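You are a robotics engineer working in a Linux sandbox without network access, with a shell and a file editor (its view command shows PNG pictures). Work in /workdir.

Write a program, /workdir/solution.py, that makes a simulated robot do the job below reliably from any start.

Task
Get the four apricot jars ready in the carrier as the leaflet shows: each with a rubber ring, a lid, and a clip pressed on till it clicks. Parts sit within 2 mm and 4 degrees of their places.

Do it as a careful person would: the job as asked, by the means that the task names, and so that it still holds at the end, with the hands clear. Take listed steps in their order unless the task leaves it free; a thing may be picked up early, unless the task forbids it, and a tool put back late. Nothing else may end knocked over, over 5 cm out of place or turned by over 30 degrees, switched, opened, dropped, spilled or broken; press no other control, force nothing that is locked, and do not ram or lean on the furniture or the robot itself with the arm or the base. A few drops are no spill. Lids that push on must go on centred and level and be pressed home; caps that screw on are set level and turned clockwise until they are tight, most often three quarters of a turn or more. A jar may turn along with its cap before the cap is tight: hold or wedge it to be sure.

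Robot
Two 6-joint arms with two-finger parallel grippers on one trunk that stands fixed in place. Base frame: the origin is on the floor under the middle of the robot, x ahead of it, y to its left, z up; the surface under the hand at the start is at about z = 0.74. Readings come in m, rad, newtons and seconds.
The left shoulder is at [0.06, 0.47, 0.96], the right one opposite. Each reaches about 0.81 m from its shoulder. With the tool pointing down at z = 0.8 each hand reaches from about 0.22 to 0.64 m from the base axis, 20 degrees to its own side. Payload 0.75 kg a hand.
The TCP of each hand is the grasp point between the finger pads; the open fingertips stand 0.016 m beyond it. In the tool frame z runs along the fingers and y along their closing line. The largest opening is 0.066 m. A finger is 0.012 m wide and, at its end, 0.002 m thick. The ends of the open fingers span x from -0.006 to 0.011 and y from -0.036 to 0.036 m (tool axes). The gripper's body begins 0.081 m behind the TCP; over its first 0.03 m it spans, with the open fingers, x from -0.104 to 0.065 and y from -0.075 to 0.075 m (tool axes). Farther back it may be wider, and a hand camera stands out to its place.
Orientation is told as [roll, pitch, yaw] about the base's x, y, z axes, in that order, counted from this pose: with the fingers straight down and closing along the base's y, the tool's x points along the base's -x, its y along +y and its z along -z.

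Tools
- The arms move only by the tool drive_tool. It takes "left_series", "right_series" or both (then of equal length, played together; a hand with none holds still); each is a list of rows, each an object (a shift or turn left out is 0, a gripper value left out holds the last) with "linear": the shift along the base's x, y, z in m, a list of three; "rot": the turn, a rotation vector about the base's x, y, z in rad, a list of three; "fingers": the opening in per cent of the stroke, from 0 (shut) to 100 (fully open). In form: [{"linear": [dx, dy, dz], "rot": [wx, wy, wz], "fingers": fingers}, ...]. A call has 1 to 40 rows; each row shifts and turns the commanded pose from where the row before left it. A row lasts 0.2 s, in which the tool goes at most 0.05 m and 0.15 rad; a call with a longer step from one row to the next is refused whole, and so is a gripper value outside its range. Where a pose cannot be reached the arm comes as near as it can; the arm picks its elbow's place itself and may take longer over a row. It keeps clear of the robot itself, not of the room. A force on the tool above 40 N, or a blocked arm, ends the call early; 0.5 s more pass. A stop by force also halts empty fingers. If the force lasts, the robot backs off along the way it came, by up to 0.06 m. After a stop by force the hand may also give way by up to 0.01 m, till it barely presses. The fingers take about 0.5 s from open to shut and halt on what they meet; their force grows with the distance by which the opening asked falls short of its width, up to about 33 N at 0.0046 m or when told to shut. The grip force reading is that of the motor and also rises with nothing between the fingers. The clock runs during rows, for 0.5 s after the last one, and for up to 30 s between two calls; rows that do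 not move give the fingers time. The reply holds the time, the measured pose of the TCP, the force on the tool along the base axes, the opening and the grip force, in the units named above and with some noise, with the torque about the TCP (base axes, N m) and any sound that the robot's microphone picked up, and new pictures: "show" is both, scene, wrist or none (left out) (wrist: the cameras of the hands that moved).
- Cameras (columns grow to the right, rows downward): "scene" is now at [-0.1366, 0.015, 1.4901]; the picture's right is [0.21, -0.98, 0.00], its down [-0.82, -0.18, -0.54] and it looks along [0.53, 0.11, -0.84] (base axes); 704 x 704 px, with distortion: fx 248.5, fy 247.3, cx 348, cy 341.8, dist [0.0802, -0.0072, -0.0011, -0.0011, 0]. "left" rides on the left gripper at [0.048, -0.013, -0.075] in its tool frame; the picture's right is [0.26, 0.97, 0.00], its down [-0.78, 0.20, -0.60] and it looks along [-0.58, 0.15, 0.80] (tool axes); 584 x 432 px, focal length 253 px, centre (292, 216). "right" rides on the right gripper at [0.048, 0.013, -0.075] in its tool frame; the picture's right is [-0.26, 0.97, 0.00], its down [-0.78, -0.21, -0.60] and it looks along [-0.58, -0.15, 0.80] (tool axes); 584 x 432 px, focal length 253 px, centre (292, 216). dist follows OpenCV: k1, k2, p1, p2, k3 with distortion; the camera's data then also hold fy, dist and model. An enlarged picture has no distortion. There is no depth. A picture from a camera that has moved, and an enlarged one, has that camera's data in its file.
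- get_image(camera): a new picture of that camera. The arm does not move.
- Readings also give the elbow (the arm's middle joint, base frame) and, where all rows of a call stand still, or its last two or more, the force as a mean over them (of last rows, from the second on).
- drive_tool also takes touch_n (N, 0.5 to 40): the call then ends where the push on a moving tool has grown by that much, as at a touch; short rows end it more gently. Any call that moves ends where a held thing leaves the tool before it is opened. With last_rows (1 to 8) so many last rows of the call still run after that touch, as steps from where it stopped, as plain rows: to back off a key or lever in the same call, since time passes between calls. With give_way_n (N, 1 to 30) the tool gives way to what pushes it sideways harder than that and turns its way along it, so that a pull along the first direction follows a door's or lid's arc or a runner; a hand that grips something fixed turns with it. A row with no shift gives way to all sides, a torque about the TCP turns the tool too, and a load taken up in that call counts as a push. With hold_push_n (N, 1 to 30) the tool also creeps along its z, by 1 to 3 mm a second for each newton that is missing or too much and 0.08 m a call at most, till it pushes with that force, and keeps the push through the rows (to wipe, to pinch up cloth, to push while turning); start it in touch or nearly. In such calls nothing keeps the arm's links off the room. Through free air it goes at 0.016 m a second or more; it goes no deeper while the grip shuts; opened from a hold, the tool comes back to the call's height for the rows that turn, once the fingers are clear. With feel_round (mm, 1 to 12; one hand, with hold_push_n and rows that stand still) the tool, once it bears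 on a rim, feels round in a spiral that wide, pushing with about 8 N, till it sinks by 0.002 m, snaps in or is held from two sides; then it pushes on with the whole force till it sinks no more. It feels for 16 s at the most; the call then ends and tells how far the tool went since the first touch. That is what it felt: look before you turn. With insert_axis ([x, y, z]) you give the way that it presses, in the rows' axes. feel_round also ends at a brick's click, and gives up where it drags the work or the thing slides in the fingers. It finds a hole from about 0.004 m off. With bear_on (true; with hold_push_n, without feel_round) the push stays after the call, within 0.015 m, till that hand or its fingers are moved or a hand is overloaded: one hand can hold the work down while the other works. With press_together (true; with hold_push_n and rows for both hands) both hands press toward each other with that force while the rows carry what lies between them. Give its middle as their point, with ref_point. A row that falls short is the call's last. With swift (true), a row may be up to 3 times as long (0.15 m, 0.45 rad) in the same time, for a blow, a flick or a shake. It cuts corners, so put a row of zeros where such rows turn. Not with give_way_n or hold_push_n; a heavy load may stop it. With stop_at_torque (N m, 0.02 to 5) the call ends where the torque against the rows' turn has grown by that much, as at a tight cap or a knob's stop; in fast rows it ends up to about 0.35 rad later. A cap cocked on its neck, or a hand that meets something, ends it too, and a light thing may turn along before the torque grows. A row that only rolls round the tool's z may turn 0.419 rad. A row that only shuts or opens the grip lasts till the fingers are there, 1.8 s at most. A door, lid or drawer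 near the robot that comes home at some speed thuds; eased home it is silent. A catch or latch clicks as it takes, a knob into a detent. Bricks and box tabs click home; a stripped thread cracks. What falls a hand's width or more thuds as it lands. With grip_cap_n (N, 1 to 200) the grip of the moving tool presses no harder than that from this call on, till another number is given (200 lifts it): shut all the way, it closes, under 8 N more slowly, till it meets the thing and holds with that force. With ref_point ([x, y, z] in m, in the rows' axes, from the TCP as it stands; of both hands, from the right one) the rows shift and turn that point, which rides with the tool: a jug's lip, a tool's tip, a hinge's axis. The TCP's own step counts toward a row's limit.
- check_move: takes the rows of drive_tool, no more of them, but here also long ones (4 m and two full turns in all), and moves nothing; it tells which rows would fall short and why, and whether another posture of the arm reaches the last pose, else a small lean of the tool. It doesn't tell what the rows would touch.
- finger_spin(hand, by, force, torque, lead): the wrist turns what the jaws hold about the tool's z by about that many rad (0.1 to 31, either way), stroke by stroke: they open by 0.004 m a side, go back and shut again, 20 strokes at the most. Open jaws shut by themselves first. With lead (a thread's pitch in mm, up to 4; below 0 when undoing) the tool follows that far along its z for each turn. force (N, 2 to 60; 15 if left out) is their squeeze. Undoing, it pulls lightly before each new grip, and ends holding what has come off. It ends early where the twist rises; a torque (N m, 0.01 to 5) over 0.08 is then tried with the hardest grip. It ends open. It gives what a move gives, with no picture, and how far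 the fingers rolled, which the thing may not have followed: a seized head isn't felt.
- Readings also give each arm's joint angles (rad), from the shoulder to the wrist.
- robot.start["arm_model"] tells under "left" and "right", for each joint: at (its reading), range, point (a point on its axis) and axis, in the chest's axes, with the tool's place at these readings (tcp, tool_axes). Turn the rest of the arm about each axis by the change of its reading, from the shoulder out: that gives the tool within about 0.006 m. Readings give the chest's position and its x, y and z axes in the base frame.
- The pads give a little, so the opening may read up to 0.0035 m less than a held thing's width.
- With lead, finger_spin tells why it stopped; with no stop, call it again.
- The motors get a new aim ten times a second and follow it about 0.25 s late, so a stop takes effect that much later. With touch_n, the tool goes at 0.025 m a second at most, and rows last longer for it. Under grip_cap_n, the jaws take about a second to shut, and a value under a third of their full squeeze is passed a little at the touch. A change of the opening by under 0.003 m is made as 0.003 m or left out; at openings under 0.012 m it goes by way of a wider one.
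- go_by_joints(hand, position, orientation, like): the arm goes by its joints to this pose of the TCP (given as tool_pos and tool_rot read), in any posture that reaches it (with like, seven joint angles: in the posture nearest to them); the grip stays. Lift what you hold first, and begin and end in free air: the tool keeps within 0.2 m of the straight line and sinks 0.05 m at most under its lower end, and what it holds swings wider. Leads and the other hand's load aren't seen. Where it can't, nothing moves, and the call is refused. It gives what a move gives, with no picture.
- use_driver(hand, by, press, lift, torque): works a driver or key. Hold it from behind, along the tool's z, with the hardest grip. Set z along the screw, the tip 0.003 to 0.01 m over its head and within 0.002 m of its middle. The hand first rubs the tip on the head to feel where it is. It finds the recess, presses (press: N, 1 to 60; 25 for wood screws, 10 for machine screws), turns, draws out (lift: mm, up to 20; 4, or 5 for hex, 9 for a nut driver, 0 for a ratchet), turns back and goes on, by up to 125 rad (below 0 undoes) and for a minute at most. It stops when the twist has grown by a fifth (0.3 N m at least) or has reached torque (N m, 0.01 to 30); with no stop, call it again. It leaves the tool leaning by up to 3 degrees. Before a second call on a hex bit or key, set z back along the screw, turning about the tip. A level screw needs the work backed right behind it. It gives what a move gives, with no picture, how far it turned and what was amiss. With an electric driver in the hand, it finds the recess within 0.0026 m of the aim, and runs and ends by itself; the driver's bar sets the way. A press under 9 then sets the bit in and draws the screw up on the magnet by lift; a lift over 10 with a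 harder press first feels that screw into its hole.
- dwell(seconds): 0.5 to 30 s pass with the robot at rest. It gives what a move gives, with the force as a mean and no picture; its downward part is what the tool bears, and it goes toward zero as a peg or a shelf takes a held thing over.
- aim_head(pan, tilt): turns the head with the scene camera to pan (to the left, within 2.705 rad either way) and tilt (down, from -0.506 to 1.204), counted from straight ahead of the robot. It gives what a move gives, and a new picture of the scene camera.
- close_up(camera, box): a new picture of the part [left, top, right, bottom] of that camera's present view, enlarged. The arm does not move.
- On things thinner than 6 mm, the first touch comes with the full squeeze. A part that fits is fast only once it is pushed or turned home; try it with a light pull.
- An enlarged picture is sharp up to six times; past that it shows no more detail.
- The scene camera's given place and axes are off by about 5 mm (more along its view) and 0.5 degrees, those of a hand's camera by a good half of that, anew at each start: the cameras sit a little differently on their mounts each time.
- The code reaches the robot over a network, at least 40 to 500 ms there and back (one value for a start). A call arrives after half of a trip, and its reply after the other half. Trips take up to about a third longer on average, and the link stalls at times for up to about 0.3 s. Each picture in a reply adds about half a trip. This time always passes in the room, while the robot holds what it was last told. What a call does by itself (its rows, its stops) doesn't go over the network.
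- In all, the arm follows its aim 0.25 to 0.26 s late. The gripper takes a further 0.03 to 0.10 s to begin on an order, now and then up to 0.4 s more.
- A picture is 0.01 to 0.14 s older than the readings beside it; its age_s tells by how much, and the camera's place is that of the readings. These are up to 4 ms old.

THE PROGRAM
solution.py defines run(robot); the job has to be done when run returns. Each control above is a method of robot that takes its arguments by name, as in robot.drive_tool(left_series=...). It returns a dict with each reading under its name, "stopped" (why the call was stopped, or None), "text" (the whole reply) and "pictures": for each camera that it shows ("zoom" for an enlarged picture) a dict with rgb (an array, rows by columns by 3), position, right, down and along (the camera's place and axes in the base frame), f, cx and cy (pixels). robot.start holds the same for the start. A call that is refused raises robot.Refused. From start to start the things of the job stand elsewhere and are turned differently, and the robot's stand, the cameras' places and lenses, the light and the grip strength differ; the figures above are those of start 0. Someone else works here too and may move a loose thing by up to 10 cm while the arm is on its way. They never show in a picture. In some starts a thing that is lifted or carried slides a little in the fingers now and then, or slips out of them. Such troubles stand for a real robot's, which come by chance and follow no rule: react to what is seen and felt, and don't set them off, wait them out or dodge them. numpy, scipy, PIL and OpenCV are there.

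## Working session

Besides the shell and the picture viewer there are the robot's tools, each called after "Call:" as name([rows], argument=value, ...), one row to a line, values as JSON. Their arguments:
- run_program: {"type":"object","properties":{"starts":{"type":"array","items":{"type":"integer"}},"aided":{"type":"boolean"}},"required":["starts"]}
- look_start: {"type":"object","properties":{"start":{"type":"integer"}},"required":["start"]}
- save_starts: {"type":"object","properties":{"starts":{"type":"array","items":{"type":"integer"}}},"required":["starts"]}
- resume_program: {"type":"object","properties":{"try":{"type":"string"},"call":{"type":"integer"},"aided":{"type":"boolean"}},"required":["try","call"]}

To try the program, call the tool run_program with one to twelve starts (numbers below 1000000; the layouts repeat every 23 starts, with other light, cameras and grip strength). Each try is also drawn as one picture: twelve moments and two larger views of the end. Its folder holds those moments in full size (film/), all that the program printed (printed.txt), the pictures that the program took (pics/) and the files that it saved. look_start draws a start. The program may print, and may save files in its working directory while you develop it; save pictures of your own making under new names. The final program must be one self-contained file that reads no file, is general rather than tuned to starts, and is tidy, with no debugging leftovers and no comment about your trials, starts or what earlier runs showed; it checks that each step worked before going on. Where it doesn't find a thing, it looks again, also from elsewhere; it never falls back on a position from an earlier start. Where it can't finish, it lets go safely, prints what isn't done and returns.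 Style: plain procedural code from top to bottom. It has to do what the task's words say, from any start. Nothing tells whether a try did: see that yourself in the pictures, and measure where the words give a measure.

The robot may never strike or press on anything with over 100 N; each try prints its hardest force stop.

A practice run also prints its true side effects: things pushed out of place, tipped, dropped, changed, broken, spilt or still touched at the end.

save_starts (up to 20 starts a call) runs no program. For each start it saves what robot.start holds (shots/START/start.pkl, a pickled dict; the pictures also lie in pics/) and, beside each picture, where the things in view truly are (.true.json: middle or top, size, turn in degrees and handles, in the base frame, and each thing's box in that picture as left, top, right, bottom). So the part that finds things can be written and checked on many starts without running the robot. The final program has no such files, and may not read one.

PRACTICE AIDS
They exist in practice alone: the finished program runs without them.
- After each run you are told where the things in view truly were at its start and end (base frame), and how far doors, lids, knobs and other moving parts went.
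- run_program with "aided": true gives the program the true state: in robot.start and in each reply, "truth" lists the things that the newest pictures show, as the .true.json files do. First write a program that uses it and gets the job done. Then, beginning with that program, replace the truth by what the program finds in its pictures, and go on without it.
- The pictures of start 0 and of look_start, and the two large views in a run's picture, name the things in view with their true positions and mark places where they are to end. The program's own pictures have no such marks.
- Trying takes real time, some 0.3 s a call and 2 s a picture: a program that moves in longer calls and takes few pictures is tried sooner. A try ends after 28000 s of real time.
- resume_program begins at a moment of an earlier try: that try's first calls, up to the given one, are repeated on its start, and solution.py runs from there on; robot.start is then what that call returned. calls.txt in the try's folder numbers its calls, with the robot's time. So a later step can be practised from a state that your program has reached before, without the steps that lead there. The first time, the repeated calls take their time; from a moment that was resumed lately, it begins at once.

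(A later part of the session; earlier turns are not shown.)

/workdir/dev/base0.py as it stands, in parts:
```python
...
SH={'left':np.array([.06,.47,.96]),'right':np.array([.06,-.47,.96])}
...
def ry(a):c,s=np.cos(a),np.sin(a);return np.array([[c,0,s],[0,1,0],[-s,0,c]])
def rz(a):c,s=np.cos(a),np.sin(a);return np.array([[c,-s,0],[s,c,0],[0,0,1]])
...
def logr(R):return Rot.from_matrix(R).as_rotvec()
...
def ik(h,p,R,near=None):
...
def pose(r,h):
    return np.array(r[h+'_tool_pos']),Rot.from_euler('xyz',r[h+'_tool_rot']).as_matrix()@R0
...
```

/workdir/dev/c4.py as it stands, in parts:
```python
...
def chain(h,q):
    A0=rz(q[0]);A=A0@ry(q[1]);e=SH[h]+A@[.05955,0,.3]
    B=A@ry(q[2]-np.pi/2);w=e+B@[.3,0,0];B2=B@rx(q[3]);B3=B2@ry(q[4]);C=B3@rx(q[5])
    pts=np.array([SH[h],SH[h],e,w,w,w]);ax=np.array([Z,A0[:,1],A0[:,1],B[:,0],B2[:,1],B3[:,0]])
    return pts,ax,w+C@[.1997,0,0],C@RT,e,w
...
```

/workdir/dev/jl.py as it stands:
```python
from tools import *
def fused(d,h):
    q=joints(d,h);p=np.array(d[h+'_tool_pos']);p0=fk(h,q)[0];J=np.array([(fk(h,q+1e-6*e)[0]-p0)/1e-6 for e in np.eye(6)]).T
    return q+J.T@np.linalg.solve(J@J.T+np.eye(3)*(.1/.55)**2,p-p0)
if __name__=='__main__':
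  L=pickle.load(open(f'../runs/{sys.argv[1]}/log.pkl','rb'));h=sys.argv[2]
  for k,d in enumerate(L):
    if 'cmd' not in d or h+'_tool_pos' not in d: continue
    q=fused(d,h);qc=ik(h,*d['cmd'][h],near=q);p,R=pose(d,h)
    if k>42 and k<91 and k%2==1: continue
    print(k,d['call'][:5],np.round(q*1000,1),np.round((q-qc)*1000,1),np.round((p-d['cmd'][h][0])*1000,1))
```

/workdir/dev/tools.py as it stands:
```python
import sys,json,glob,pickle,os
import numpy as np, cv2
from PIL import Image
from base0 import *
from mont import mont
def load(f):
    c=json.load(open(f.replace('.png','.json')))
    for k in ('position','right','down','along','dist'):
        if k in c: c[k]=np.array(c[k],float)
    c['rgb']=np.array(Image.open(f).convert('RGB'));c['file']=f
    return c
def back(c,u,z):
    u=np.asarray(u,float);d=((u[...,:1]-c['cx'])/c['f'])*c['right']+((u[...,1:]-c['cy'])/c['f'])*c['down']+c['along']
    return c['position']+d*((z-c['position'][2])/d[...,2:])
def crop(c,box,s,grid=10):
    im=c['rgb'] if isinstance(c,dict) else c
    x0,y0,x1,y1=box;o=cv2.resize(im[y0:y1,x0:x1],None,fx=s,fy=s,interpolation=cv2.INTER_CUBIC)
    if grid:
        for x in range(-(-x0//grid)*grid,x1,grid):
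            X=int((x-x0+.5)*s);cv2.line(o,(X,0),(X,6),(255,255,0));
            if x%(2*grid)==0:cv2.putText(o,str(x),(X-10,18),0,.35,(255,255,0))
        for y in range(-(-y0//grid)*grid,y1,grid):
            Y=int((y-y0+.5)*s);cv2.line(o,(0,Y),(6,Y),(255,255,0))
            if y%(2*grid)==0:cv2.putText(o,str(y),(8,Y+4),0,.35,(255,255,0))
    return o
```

```bash
cd /workdir/dev && python3 jl.py 010_start0 right
```

```text
1 drive [ 873.7   94.  1419.1   -2.1 1642.1  871. ] [-0.2 -1.3  2.  -1.3 -2.1 -0.8] [ 0.2 -0.3 -0.1]
2 go_by [652.3 752.3 983.1 -16.2 824.  -49. ] [-2.5  5.9 19.5  4.9  5.9 -1.5] [ -3.6  -4.  -12.5]
3 drive [685.7 782.6 993.4   4.9 846.1 -19. ] [ 0.9  6.3 -0.2 -4.  -2.  -1.5] [ 0.  -0.  -3.8]
4 drive [686.  784.2 996.4   5.  845.8 -17. ] [ 0.2  6.8  1.8 -4.9 -3.3 -0.5] [ 0.2 -0.6 -4.8]
5 drive [685.9 787.4 996.4  12.  849.4 -19. ] [-0.8  9.   0.8  1.1 -0.7 -3.5] [-0.2 -0.6 -6.1]
6 drive [ 685.8  786.8 1003.6   12.   849.8  -19. ] [-1.9  7.4  7.   0.  -1.3 -4.5] [-0.7 -2.2 -7.4]
7 drive [ 686.   787.  1004.8   12.   849.8  -17. ] [-2.7  6.6  7.2 -0.9 -2.2 -3.5] [-0.1 -2.6 -6.9]
8 drive [ 686.1  787.3 1005.2   12.   850.1  -16. ] [-3.7  5.9  6.6 -1.9 -3.  -3.5] [ 0.6 -3.  -6.1]
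9 drive [ 686.8  787.8 1012.4   12.2  848.1  -12. ] [-4.   5.4 12.8 -2.7 -6.  -0.5] [ 0.  -3.8 -7.9]
10 drive [ 689.   788.4 1012.    12.   851.5  -10. ] [-2.7  5.  11.4 -3.9 -3.6  0.5] [-0.3 -3.3 -7.4]
11 drive [ 690.5  789.  1012.3   15.9  852.2  -14. ] [-2.2  4.7 10.6 -1.  -3.9 -4.5] [-0.7 -2.7 -6.7]
12 drive [ 690.9  790.  1012.2   19.   852.8  -14. ] [-2.9  4.6  9.6  1.  -4.2 -5.5] [-0.3 -2.5 -6.3]
13 drive [ 691.   790.2 1015.5   19.   851.9  -12. ] [-3.8  3.8 11.9  0.1 -6.2 -4.5] [-0.  -3.2 -6.4]
14 drive [ 692.8  790.7 1015.8   18.9  851.9  -10. ] [-3.   3.4 11.1 -1.  -7.2 -3.5] [ 0.  -2.7 -5.8]
15 drive [ 692.5  794.6 1016.5   23.9  862.2  -10. ] [-4.2  6.2 10.8  3.   2.1 -4.5] [-1.3 -4.  -8.4]
16 drive [ 693.8  795.9 1016.1   24.2  862.1   -9. ] [-3.9  6.5  9.5  2.3  1.1 -4.5] [-1.  -3.6 -7.8]
17 drive [ 695.4  795.6 1017.2   24.1  863.4   -5. ] [-3.4  5.3  9.6  1.2  1.4 -1.5] [-1.  -3.4 -7.1]
18 drive [ 696.8  797.1 1017.4   24.2  863.9   -3. ] [-2.9  5.7  8.8  0.3  0.8 -0.5] [-1.  -3.2 -7. ]
19 drive [ 699.4  797.4 1017.3   23.9  863.6    0. ] [-1.4  5.   7.7 -1.1 -0.4  1.5] [-1.  -2.2 -6.1]
20 drive [ 700.   798.7 1018.4   24.   864.4    0. ] [-1.8  5.3  7.8 -1.9 -0.6  0.5] [-0.9 -2.6 -6.3]
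21 drive [ 700.6  798.7 1022.7   24.1  861.9    2. ] [-2.1  4.3 11.1 -2.8 -4.1  1.5] [-0.7 -2.9 -6.6]
22 drive [ 701.2  799.8 1025.4   25.8  863.2    2. ] [-2.5  4.4 12.8 -2.1 -3.9  0.5] [-0.8 -3.3 -7.4]
23 drive [ 701.5  801.1 1025.7   29.9  865.7   -5. ] [-3.3  4.7 12.1  1.  -2.3 -7.5] [-1.  -3.4 -7.4]
24 drive [ 703.1  801.  1026.1   30.   866.1   -2. ] [-2.6  3.6 11.5  0.1 -3.  -5.5] [-1.  -3.  -6.4]
25 drive [ 703.3  801.4 1026.7   30.1  866.4   -2. ] [-3.5  3.  11.  -0.9 -3.6 -6.5] [-0.4 -3.4 -5.8]
26 drive [ 703.7  808.2 1027.9   33.2  873.9    0. ] [-4.   8.8 11.3  1.3  2.8 -5.5] [ -1.7  -4.4 -10.1]
27 drive [ 705.3  808.6 1026.6   33.1  874.3    2. ] [-3.5  8.2  9.   0.1  2.2 -4.5] [-1.2 -3.9 -8.8]
28 drive [ 707.   808.3 1028.6   33.   871.4    3. ] [-2.7  6.9 10.  -0.9 -1.6 -4.5] [-1.  -3.4 -8. ]
29 drive [ 708.6  810.1 1027.9   32.9  873.9    9. ] [-2.2  7.7  8.3 -2.  -0.2  0.5] [-1.  -3.1 -8. ]
30 drive [ 709.9  809.9 1027.9   33.   877.9    9. ] [-1.9  6.6  7.2 -2.9  2.8 -0.5] [-1.2 -3.2 -7.1]
31 drive [ 710.5  810.  1028.2   33.1  878.1   10. ] [-2.3  5.7  6.6 -3.8  2.1 -0.5] [-0.7 -3.2 -6.2]
32 drive [ 711.9  811.  1028.1   33.   877.8   14. ] [-1.8  5.6  5.5 -4.9  0.7  2.5] [-0.3 -2.8 -5.7]
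33 drive [ 711.9  811.2 1032.5   33.   875.9   14. ] [-2.8  4.8  8.9 -5.9 -2.1  1.5] [-0.  -3.6 -6.1]
34 drive [ 713.9  811.1 1034.6   33.   874.    17. ] [-1.8  3.8 10.  -6.9 -5.   3.5] [-0.1 -3.1 -5.7]
35 drive [ 714.3  817.1 1034.5   42.1  884.6   10. ] [-2.5  8.8  8.9  1.1  4.5 -4.5] [-2.1 -3.6 -9.2]
36 drive [ 715.   817.2 1034.7   39.8  884.6   14. ] [-2.7  7.8  8.  -2.2  3.6 -1.5] [-1.3 -3.8 -8.2]
37 drive [ 716.   817.8 1036.6   40.   881.1   16. ] [-2.7  7.4  9.  -2.9 -1.  -0.5] [-0.8 -3.6 -7.8]
38 drive [ 715.7  818.2 1036.3   39.9  887.7   17. ] [-4.1  6.8  7.7 -4.   4.7 -0.5] [-0.6 -4.7 -7.5]
39 drive [ 718.4  818.4 1036.2   39.9  886.6   19. ] [-2.4  6.   6.6 -5.1  2.5  0.5] [-0.6 -3.5 -6.4]
40 drive [ 718.9  821.9 1036.1   40.   886.3   21. ] [-2.9  8.5  5.5 -5.9  1.2  1.5] [-0.  -3.7 -7.5]
41 drive [ 720.6  822.  1038.4   39.9  885.3   23. ] [-2.1  7.6  6.8 -7.  -0.8  2.5] [-0.3 -3.5 -7.2]
42 drive [ 721.   823.4 1041.1   40.   886.4   24. ] [-2.7  8.   8.4 -7.9 -0.6  2.5] [-0.3 -4.1 -8.1]
44 drive [683.9 789.1 996.5  10.  854.5 -16. ] [-0.9 12.8  2.9  1.1  6.4  1.5] [ -1.7  -1.9 -10. ]
46 drive [683.7 788.2 994.6   9.9 855.  -16. ] [-1.  11.9  1.   1.   6.9  1.5] [-1.4 -1.8 -8.7]
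48 drive [683.7 788.4 994.9   9.9 855.2 -16. ] [-1.  12.   1.3  1.   7.1  1.5] [-1.5 -1.9 -8.9]
50 drive [683.9 787.5 997.3   9.  855.  -16. ] [-0.9 11.1  3.6  0.   7.   1.5] [-1.8 -2.2 -9.3]
52 drive [684.3 788.  992.6   9.1 856.3 -16. ] [-0.5 11.7 -1.   0.1  8.2  1.5] [-1.2 -1.3 -8. ]
54 drive [684.1 787.4 992.8   9.  854.7 -16. ] [-0.6 11.  -0.8  0.1  6.6  1.5] [-1.  -1.3 -7.5]
56 drive [684.  786.9 994.9   9.  854.9 -16. ] [-0.7 10.6  1.3  0.1  6.9  1.5] [-1.4 -1.7 -8. ]
58 drive [684.3 787.  997.9   9.1 852.9 -16. ] [-0.5 10.6  4.3  0.1  4.9  1.5] [-1.8 -1.8 -9. ]
60 drive [ 681.9  778.5 1003.7    5.   840.6  -16. ] [-2.9  2.1 10.1 -3.9 -7.5  1.5] [ 0.7 -2.6 -4.6]
62 drive [ 680.9  780.1 1000.2    7.   841.1  -17. ] [-3.8  3.7  6.5 -1.9 -7.   0.5] [ 1.3 -2.5 -4.3]
64 drive [681.4 781.7 999.9   7.1 848.  -21. ] [-3.3  5.3  6.3 -1.8 -0.  -3.5] [ 0.1 -3.  -5.9]
66 drive [ 682.6  778.7 1005.2    3.1  839.9  -14. ] [-2.1  2.3 11.6 -5.8 -8.1  3.5] [ 0.3 -2.6 -5.3]
68 drive [ 682.8  780.9 1000.     2.2  840.7  -16. ] [-2.   4.6  6.4 -6.7 -7.4  1.5] [ 1.1 -2.  -4.8]
70 drive [680.9 783.7 997.7   7.  845.8 -21. ] [-3.9  7.3  4.  -1.9 -2.2 -3.5] [ 1.  -2.8 -6.1]
72 drive [ 680.9  780.9 1001.5    3.   839.3  -17. ] [-3.8  4.5  7.9 -5.9 -8.8  0.5] [ 1.8 -2.9 -5.2]
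74 drive [682.2 786.4 994.4   5.  849.7 -17. ] [-2.6 10.   0.8 -3.9  1.6  0.5] [ 0.6 -2.4 -6.9]
76 drive [685.8 785.6 995.    5.  842.8 -19. ] [ 1.1  9.2  1.4 -4.  -5.3 -1.5] [ 0.   0.1 -6. ]
78 drive [685.9 785.1 992.8   3.  844.8 -17. ] [ 1.1  8.7 -0.8 -6.  -3.2  0.5] [ 0.3 -0.  -5. ]
80 drive [686.8 780.9 999.7   2.2 842.5 -19. ] [ 2.1  4.5  6.1 -6.7 -5.6 -1.5] [-0.7 -0.1 -4.8]
82 drive [686.4 782.4 994.7   2.1 844.6 -19. ] [ 1.7  6.   1.1 -6.8 -3.5 -1.5] [ 0.   0.1 -4. ]
84 drive [684.7 780.6 999.9   5.2 839.7 -19. ] [-0.1  4.2  6.3 -3.8 -8.3 -1.5] [ 0.2 -0.6 -4.4]
86 drive [686.6 782.2 996.8   2.1 840.8 -17. ] [ 1.9  5.8  3.2 -6.8 -7.3  0.5] [ 0.   0.3 -4.3]
88 drive [686.2 783.6 997.4   2.  842.6 -21. ] [ 1.4  7.2  3.8 -6.9 -5.4 -3.5] [-0.2 -0.3 -5.6]
90 drive [ 685.4  780.  1001.4    4.9  839.5  -19. ] [ 0.6  3.7  7.8 -4.1 -8.6 -1.5] [-0.2 -0.5 -4.6]
91 dwell [ 685.3  780.8 1003.5    4.8  839.3  -19. ] [ 0.5  4.4  9.8 -4.1 -8.8 -1.5] [-0.5 -0.8 -5.9]
92 dwell [ 685.3  781.5 1003.6    4.8  840.8  -19. ] [ 0.6  5.1 10.  -4.1 -7.2 -1.5] [-0.9 -1.1 -6.5]
93 dwell [ 685.   781.6 1004.7    5.2  840.9  -19. ] [ 0.3  5.2 11.1 -3.7 -7.2 -1.5] [-1.1 -1.3 -7. ]
94 dwell [ 684.9  782.  1004.7    5.2  840.8  -17. ] [ 0.1  5.7 11.1 -3.7 -7.3  0.5] [-1.  -1.4 -7.3]
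95 dwell [ 684.8  782.3 1005.3    5.2  841.1  -17. ] [ 0.1  5.9 11.7 -3.7 -6.9  0.5] [-1.2 -1.6 -7.7]
96 dwell [ 685.   782.9 1005.4    5.2  841.   -17. ] [ 0.3  6.5 11.8 -3.7 -7.   0.5] [-1.3 -1.5 -8.2]
97 dwell [ 685.1  784.  1004.8    7.3  844.9  -17. ] [ 0.3  7.6 11.2 -1.7 -3.2  0.5] [-2.  -1.6 -9. ]
98 dwell [ 684.6  784.2 1004.7    9.1  845.7  -17. ] [-0.2  7.9 11.1  0.2 -2.4  0.5] [-2.  -1.7 -9.2]
99 dwell [ 684.6  784.7 1004.5    9.1  845.7  -17. ] [-0.2  8.4 10.9  0.2 -2.4  0.5] [-2.  -1.7 -9.4]
100 dwell [ 684.3  784.8 1005.     9.1  846.   -17. ] [-0.4  8.5 11.4  0.2 -2.   0.5] [-2.1 -2.  -9.7]
101 go_by [ 684.3  785.  1005.     9.1  846.   -17. ] [-0.4  8.6 11.4  0.2 -2.   0.5] [-2.1 -2.  -9.8]
```

```bash
cd /workdir/dev && cat > k1.py <<'EOF'
from jl import *
from c4 import chain
def basis(q):
    "gravity torque regressors per joint: first moments of the links"
    h='right';pts,ax,p,R,e,w=chain(h,q);A=rz(q[0])@ry(q[1]);B=A@ry(q[2]-np.pi/2)
    cols=[(A[:,0],1),(A[:,2],1),(B[:,0],2),(R[:,2],5),(R[:,0],5)]
    return np.array([[np.cross(v,[0,0,-1.])@ax[j]*(k>=j) for v,k in cols] for j in range(6)])
for run in ('009_start0','009_start16','010_start0','008_start0'):
  L=pickle.load(open(f'../runs/{run}/log.pkl','rb'))
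  for h in SH:
    if run[:3]!='009' and h=='left': continue
    X=[];Y=[];B=[]
    for d in L[2:]:
        if 'cmd' not in d or h+'_tool_pos' not in d: continue
        q=fused(d,h);qc=ik(h,*d['cmd'][h],near=q)
        if qc is None or abs(q-qc).max()>.06: continue
        pts,ax,p,R,e,w=chain(h,q);J=np.vstack([np.cross(ax,p-pts).T,ax.T])
        X.append(qc-q);Y.append(J.T@np.r_[d[h+'_wrist_force'],d[h+'_ft_torque']]);B.append(basis(q))
    X,Y,B=map(np.array,(X,Y,B));print(run,h,len(X))
    for j in range(6):
        A=np.c_[X[:,j],B[:,j],np.ones(len(X))] if run[:3]=='009' else np.c_[X[:,j],np.ones(len(X))]
        A=A[:,abs(A).max(0)>1e-9]
        s=np.linalg.lstsq(A,Y[:,j],rcond=None)[0];print(j,np.round(s,2),'res %.2f'%np.std(A@s-Y[:,j]),'tau sd %.2f'%Y[:,j].std(),'err mean/sd %.1f %.1f'%(X[:,j].mean()*1e3,X[:,j].std()*1e3))
EOF
python3 k1.py
```

```text
009_start0 left 23
0 [1.04 0.12] res 0.48 tau sd 0.48 err mean/sd 0.1 9.7
1 [-22.    -2.32  -0.07  -1.2    1.75  -0.27   2.81] res 0.91 tau sd 1.00 err mean/sd -5.5 17.0
2 [-85.9    9.49  -1.77   0.14  -7.86] res 0.95 tau sd 1.66 err mean/sd 8.7 17.4
3 [ 1.81  0.29 -0.04 -0.05] res 0.20 tau sd 0.21 err mean/sd -8.1 31.4
4 [31.58  0.88 -0.32  0.14] res 0.98 tau sd 1.13 err mean/sd -11.9 17.2
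5 [ 0.3   0.01 -0.  ] res 0.03 tau sd 0.03 err mean/sd 10.7 30.4
009_start0 right 80
0 [1.33 0.04] res 0.49 tau sd 0.49 err mean/sd 5.2 5.2
1 [-17.97   0.04   0.4    2.89  -0.86  -0.08  -2.83] res 0.66 tau sd 0.74 err mean/sd -10.6 15.5
2 [-14.8   29.2   -1.91   0.91 -27.91] res 1.09 tau sd 1.30 err mean/sd 10.3 21.0
3 [3.86 0.18 0.05 0.04] res 0.11 tau sd 0.12 err mean/sd -9.0 12.3
4 [4.51 0.13 0.34 0.1 ] res 1.03 tau sd 1.05 err mean/sd -14.1 17.7
5 [0.01 0.   0.  ] res 0.02 tau sd 0.02 err mean/sd 8.3 11.6
009_start16 left 66
0 [2.13 0.03] res 0.28 tau sd 0.28 err mean/sd -10.0 12.0
1 [-39.    -8.9   -0.51   2.7    2.79  -0.12   4.36] res 0.36 tau sd 0.58 err mean/sd -9.0 10.0
2 [ -7.7   16.21  -0.56   0.36 -15.49] res 0.88 tau sd 0.96 err mean/sd 26.0 15.6
3 [-0.05  0.32 -0.03 -0.02] res 0.12 tau sd 0.14 err mean/sd 11.7 21.2
4 [-4.49 -0.75  0.42  0.08] res 0.69 tau sd 0.72 err mean/sd -23.8 13.1
5 [ 0.04 -0.   -0.01] res 0.03 tau sd 0.03 err mean/sd -6.3 18.4
009_start16 right 76
0 [12.3   0.06] res 0.30 tau sd 0.30 err mean/sd -4.1 4.6
1 [-39.24   0.28  -0.05   2.41   0.24  -0.19  -3.06] res 0.54 tau sd 0.74 err mean/sd -14.7 14.5
2 [-52.65  20.01  -2.81   1.05 -18.31] res 0.82 tau sd 1.00 err mean/sd 13.0 10.1
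3 [-1.06 -0.01 -0.05 -0.01] res 0.11 tau sd 0.12 err mean/sd 1.0 13.0
4 [ 3.24 -0.34  0.19 -0.03] res 0.76 tau sd 0.76 err mean/sd -12.6 11.3
5 [-0.25  0.    0.  ] res 0.03 tau sd 0.03 err mean/sd -8.5 10.0
010_start0 right 100
0 [-29.49   0.04] res 0.34 tau sd 0.35 err mean/sd 1.6 1.6
1 [-78.07  -1.33] res 0.61 tau sd 1.30 err mean/sd -14.7 14.7
2 [-117.56   -1.1 ] res 0.79 tau sd 1.02 err mean/sd -9.4 5.5
3 [-4.21 -0.01] res 0.09 tau sd 0.09 err mean/sd 1.0 3.5
4 [-10.47   0.06] res 0.53 tau sd 0.53 err mean/sd 0.2 5.9
5 [-5.11 -0.01] res 0.04 tau sd 0.04 err mean/sd 0.5 2.7
008_start0 right 36
0 [-20.69  -0.04] res 0.30 tau sd 0.31 err mean/sd -0.1 3.1
1 [-67.25  -1.03] res 0.69 tau sd 1.13 err mean/sd -17.3 13.3
2 [-147.57   -1.39] res 0.62 tau sd 1.05 err mean/sd -8.0 5.7
3 [-7.37  0.01] res 0.10 tau sd 0.10 err mean/sd 1.5 4.2
4 [-63.55  -0.3 ] res 0.50 tau sd 0.61 err mean/sd -2.0 5.5
5 [-1.55  0.  ] res 0.04 tau sd 0.04 err mean/sd -0.9 4.4
```

```bash
cd /workdir/dev && python3 - <<'EOF'
from jl import *
L=pickle.load(open(f'../runs/009_start16/log.pkl','rb'))
for k,d in enumerate(L):
    if d['call']!='drive_tool': continue
    h='left' if 'left_series' in d['kw'] else 'right'
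    if h=='left' and k>30: continue
    q=fused(d,h);qc=ik(h,*d['cmd'][h],near=q);p,R=pose(d,h);Rc=d['cmd'][h][1]
    print(k,h[0],len(d['kw'][h+'_series']),np.round(q,2),np.round((q-qc)*1000).astype(int),np.round((p-d['cmd'][h][0])*1000,1),np.round(logr(R@Rc.T)*1000).astype(int))
    if k>62: break
EOF
```

```text
1 l 16 [ 0.01 -0.54  1.9  -0.02  1.77  0.01] [ 10  11 -41 -17  26   7] [ 2.3 -1.4 10. ] [-16  -5   2]
2 r 7 [ 0.01 -0.54  1.92  0.    1.75  0.01] [  9  12 -18   3   2  12] [3.9 2.2 3. ] [ 3 -5 -5]
7 l 23 [-0.03 -0.54  1.91  0.02  1.78 -2.68] [-30   8 -31  24  32 -20] [-0.9 -0.9  7.6] [25  8 -2]
8 l 15 [-0.59  0.47  1.26 -0.16  1.11 -2.69] [-10   5 -22  40  37 -29] [-1.3  2.2  1.6] [38  5  5]
9 l 8 [-0.71  0.8   0.78 -0.06  1.41 -2.38] [ -9  -1 -11  27  22 -19] [-1.9  1.5  3.3] [27 -7 10]
10 l 9 [-0.7   0.4   1.45 -0.15  0.87 -2.27] [-14  22 -21  42  28 -42] [-1.4 -1.1 -7.6] [37 12 10]
11 l 7 [-0.45  0.59  1.16 -0.58  1.14 -2.17] [ -6  -7  -6  39   7 -37] [-0.3  2.4  1.9] [29 -1 11]
12 l 7 [-0.41  0.61  1.18 -0.62  1.23 -1.74] [-10 -13  -4  26  -2 -35] [-0.7 -0.9  5.5] [19 -7 14]
13 l 6 [-0.6   0.58  1.2  -0.4   1.11 -1.7 ] [ -8  20  -9  20   5 -28] [-1.  -1.1 -9.9] [25 15 10]
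14 l 2 [-0.54  0.52  1.15 -0.25  1.25 -1.55] [ -6  22   2  14  -4 -24] [ -0.   -0.7 -13.2] [22 18 17]
15 l 5 [-0.6   0.55  1.19 -0.39  1.12 -1.69] [ -9  -8 -13  26  10 -21] [-0.5 -0.8  6.6] [ 16 -14   3]
16 l 2 [-0.67  0.6   1.27 -0.52  0.96 -1.85] [-10 -16  -1  43   1 -32] [-0.8  0.7  6. ] [ 22 -20   3]
17 l 5 [-0.6   0.58  1.22 -0.4   1.1  -1.7 ] [ -6  18  10  22  -4 -26] [ -1.9   1.9 -14.4] [31 18 15]
20 l 5 [-0.89  0.53  1.02  0.05  1.16 -1.62] [ -7  30  -7  10   8 -17] [ -0.8  -2.8 -15.3] [25 17  9]
21 l 8 [-1.18  0.83  0.88  0.51  1.19 -1.54] [ -4 -19  31   2 -12  -5] [-3.2  1.5  1.7] [-3 -1 -4]
22 l 6 [-1.07  0.79  0.83  0.38  1.35 -1.2 ] [  0  15  19   2 -10   2] [ -1.    1.8 -14.7] [23 10 -5]
23 l 7 [-0.85  0.47  1.21  0.1   1.33 -1.11] [ -1  19 -10   1   7  -2] [ 0.7 -1.1 -6.5] [14  8  1]
24 l 7 [-0.8   0.53  1.25  0.09  1.21 -0.66] [  0 -14  -3  -8   6   3] [-0.8 -1.1  8.3] [-14  -4  -1]
25 l 4 [-0.72  0.2   1.55 -0.03  0.91 -0.26] [  5  24 -24 -17  24  15] [ 1.8 -2.  -4.7] [ 7 23 -5]
26 l 7 [-0.64  0.2   1.87 -0.16  0.59  0.13] [  6 -15  -9 -33  25  29] [-1.3 -0.9  8.3] [-16  11  -5]
27 l 12 [-0.59  0.71  0.86 -0.06  1.5   0.63] [  8   8 -27 -31  38   5] [-2.9 -0.5  3.7] [-16  33   2]
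28 l 10 [-0.64  0.41  1.59 -0.56  0.78  0.69] [ 11  23 -17 -14  39   8] [-0.4  1.7 -7.1] [ 7 39 -9]
29 l 7 [-0.92  0.45  1.17  0.06  1.09  0.77] [  9   9 -33 -39  47  23] [-2.2  0.4  2.7] [ 1 41 -4]
30 l 9 [-1.21  0.91  0.73  0.71  1.41  0.86] [  4  23 -67 -40  53  53] [-2.3 -0.5  2.4] [16 40  5]
48 r 24 [ 0.01 -0.53  1.92 -0.    1.78 -2.79] [  7  21 -19  -3  30  12] [-0.3  0.8  1.8] [-4 32 -7]
49 r 18 [ 0.72  0.82  0.84  0.08  1.22 -2.8 ] [  3  30 -50 -11  64   2] [-2.3 -1.7 -4.3] [-35  27   6]
50 r 8 [ 1.    0.79  0.79 -0.39  1.43 -2.36] [  2  65 -55  10  53 -19] [ -2.5   0.8 -22. ] [-52  42  -1]
51 r 7 [ 0.92  0.81  0.65 -0.4   1.46 -1.96] [ -3  34 -61  17  57 -28] [-1.2 -0.7 -3.3] [-20  32   1]
52 r 10 [ 0.56  0.73  0.97  0.04  1.5  -1.62] [ -5  46 -33   8  34  -7] [ -0.2  -1.7 -14.3] [-17  43   1]
53 r 11 [ 1.01  0.57  1.29 -0.71  1.3  -1.64] [ -5  38 -31  28  29 -27] [ -0.7  -0.3 -12.9] [-27  42 -12]
54 r 14 [ 0.53  0.65  1.05  0.38  1.32 -1.43] [ -8  17 -18  11  31 -10] [-0.4 -2.6 -3.3] [-2 25  9]
55 r 3 [ 0.6   0.62  1.    0.52  1.45 -1.28] [-6 39 -7  4 17 -3] [  1.1  -1.8 -18.4] [-20  40   6]
56 r 6 [ 0.54  0.64  1.05  0.38  1.32 -1.42] [ -5   7 -18  12  32  -1] [-1.7 -0.8  2.2] [ 4 23  6]
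57 r 2 [ 0.47  0.7   1.11  0.24  1.17 -1.58] [ -8   5 -15  19  32  -5] [-1.5 -1.5  2.1] [ 9 28 -3]
58 r 5 [ 0.54  0.67  1.07  0.37  1.3  -1.43] [-3 34  2  7 15 -8] [ -3.4  -1.9 -19.1] [-16  44   8]
61 r 9 [ 0.46  0.36  1.66  0.56  0.87 -1.03] [ -5  26  -8  12  20 -15] [ -1.9  -0.  -10.3] [-3 32 12]
62 r 8 [ 0.25  0.66  1.2   0.64  1.36 -0.94] [-5  2  8  7  5 -4] [-2.  -2.  -2.7] [ 5 15 -2]
63 r 7 [ 0.61  0.63  1.16  0.4   1.12 -0.76] [-4 32  4 18 14 -8] [ -4.1  -1.2 -18.6] [-11  48   6]
```

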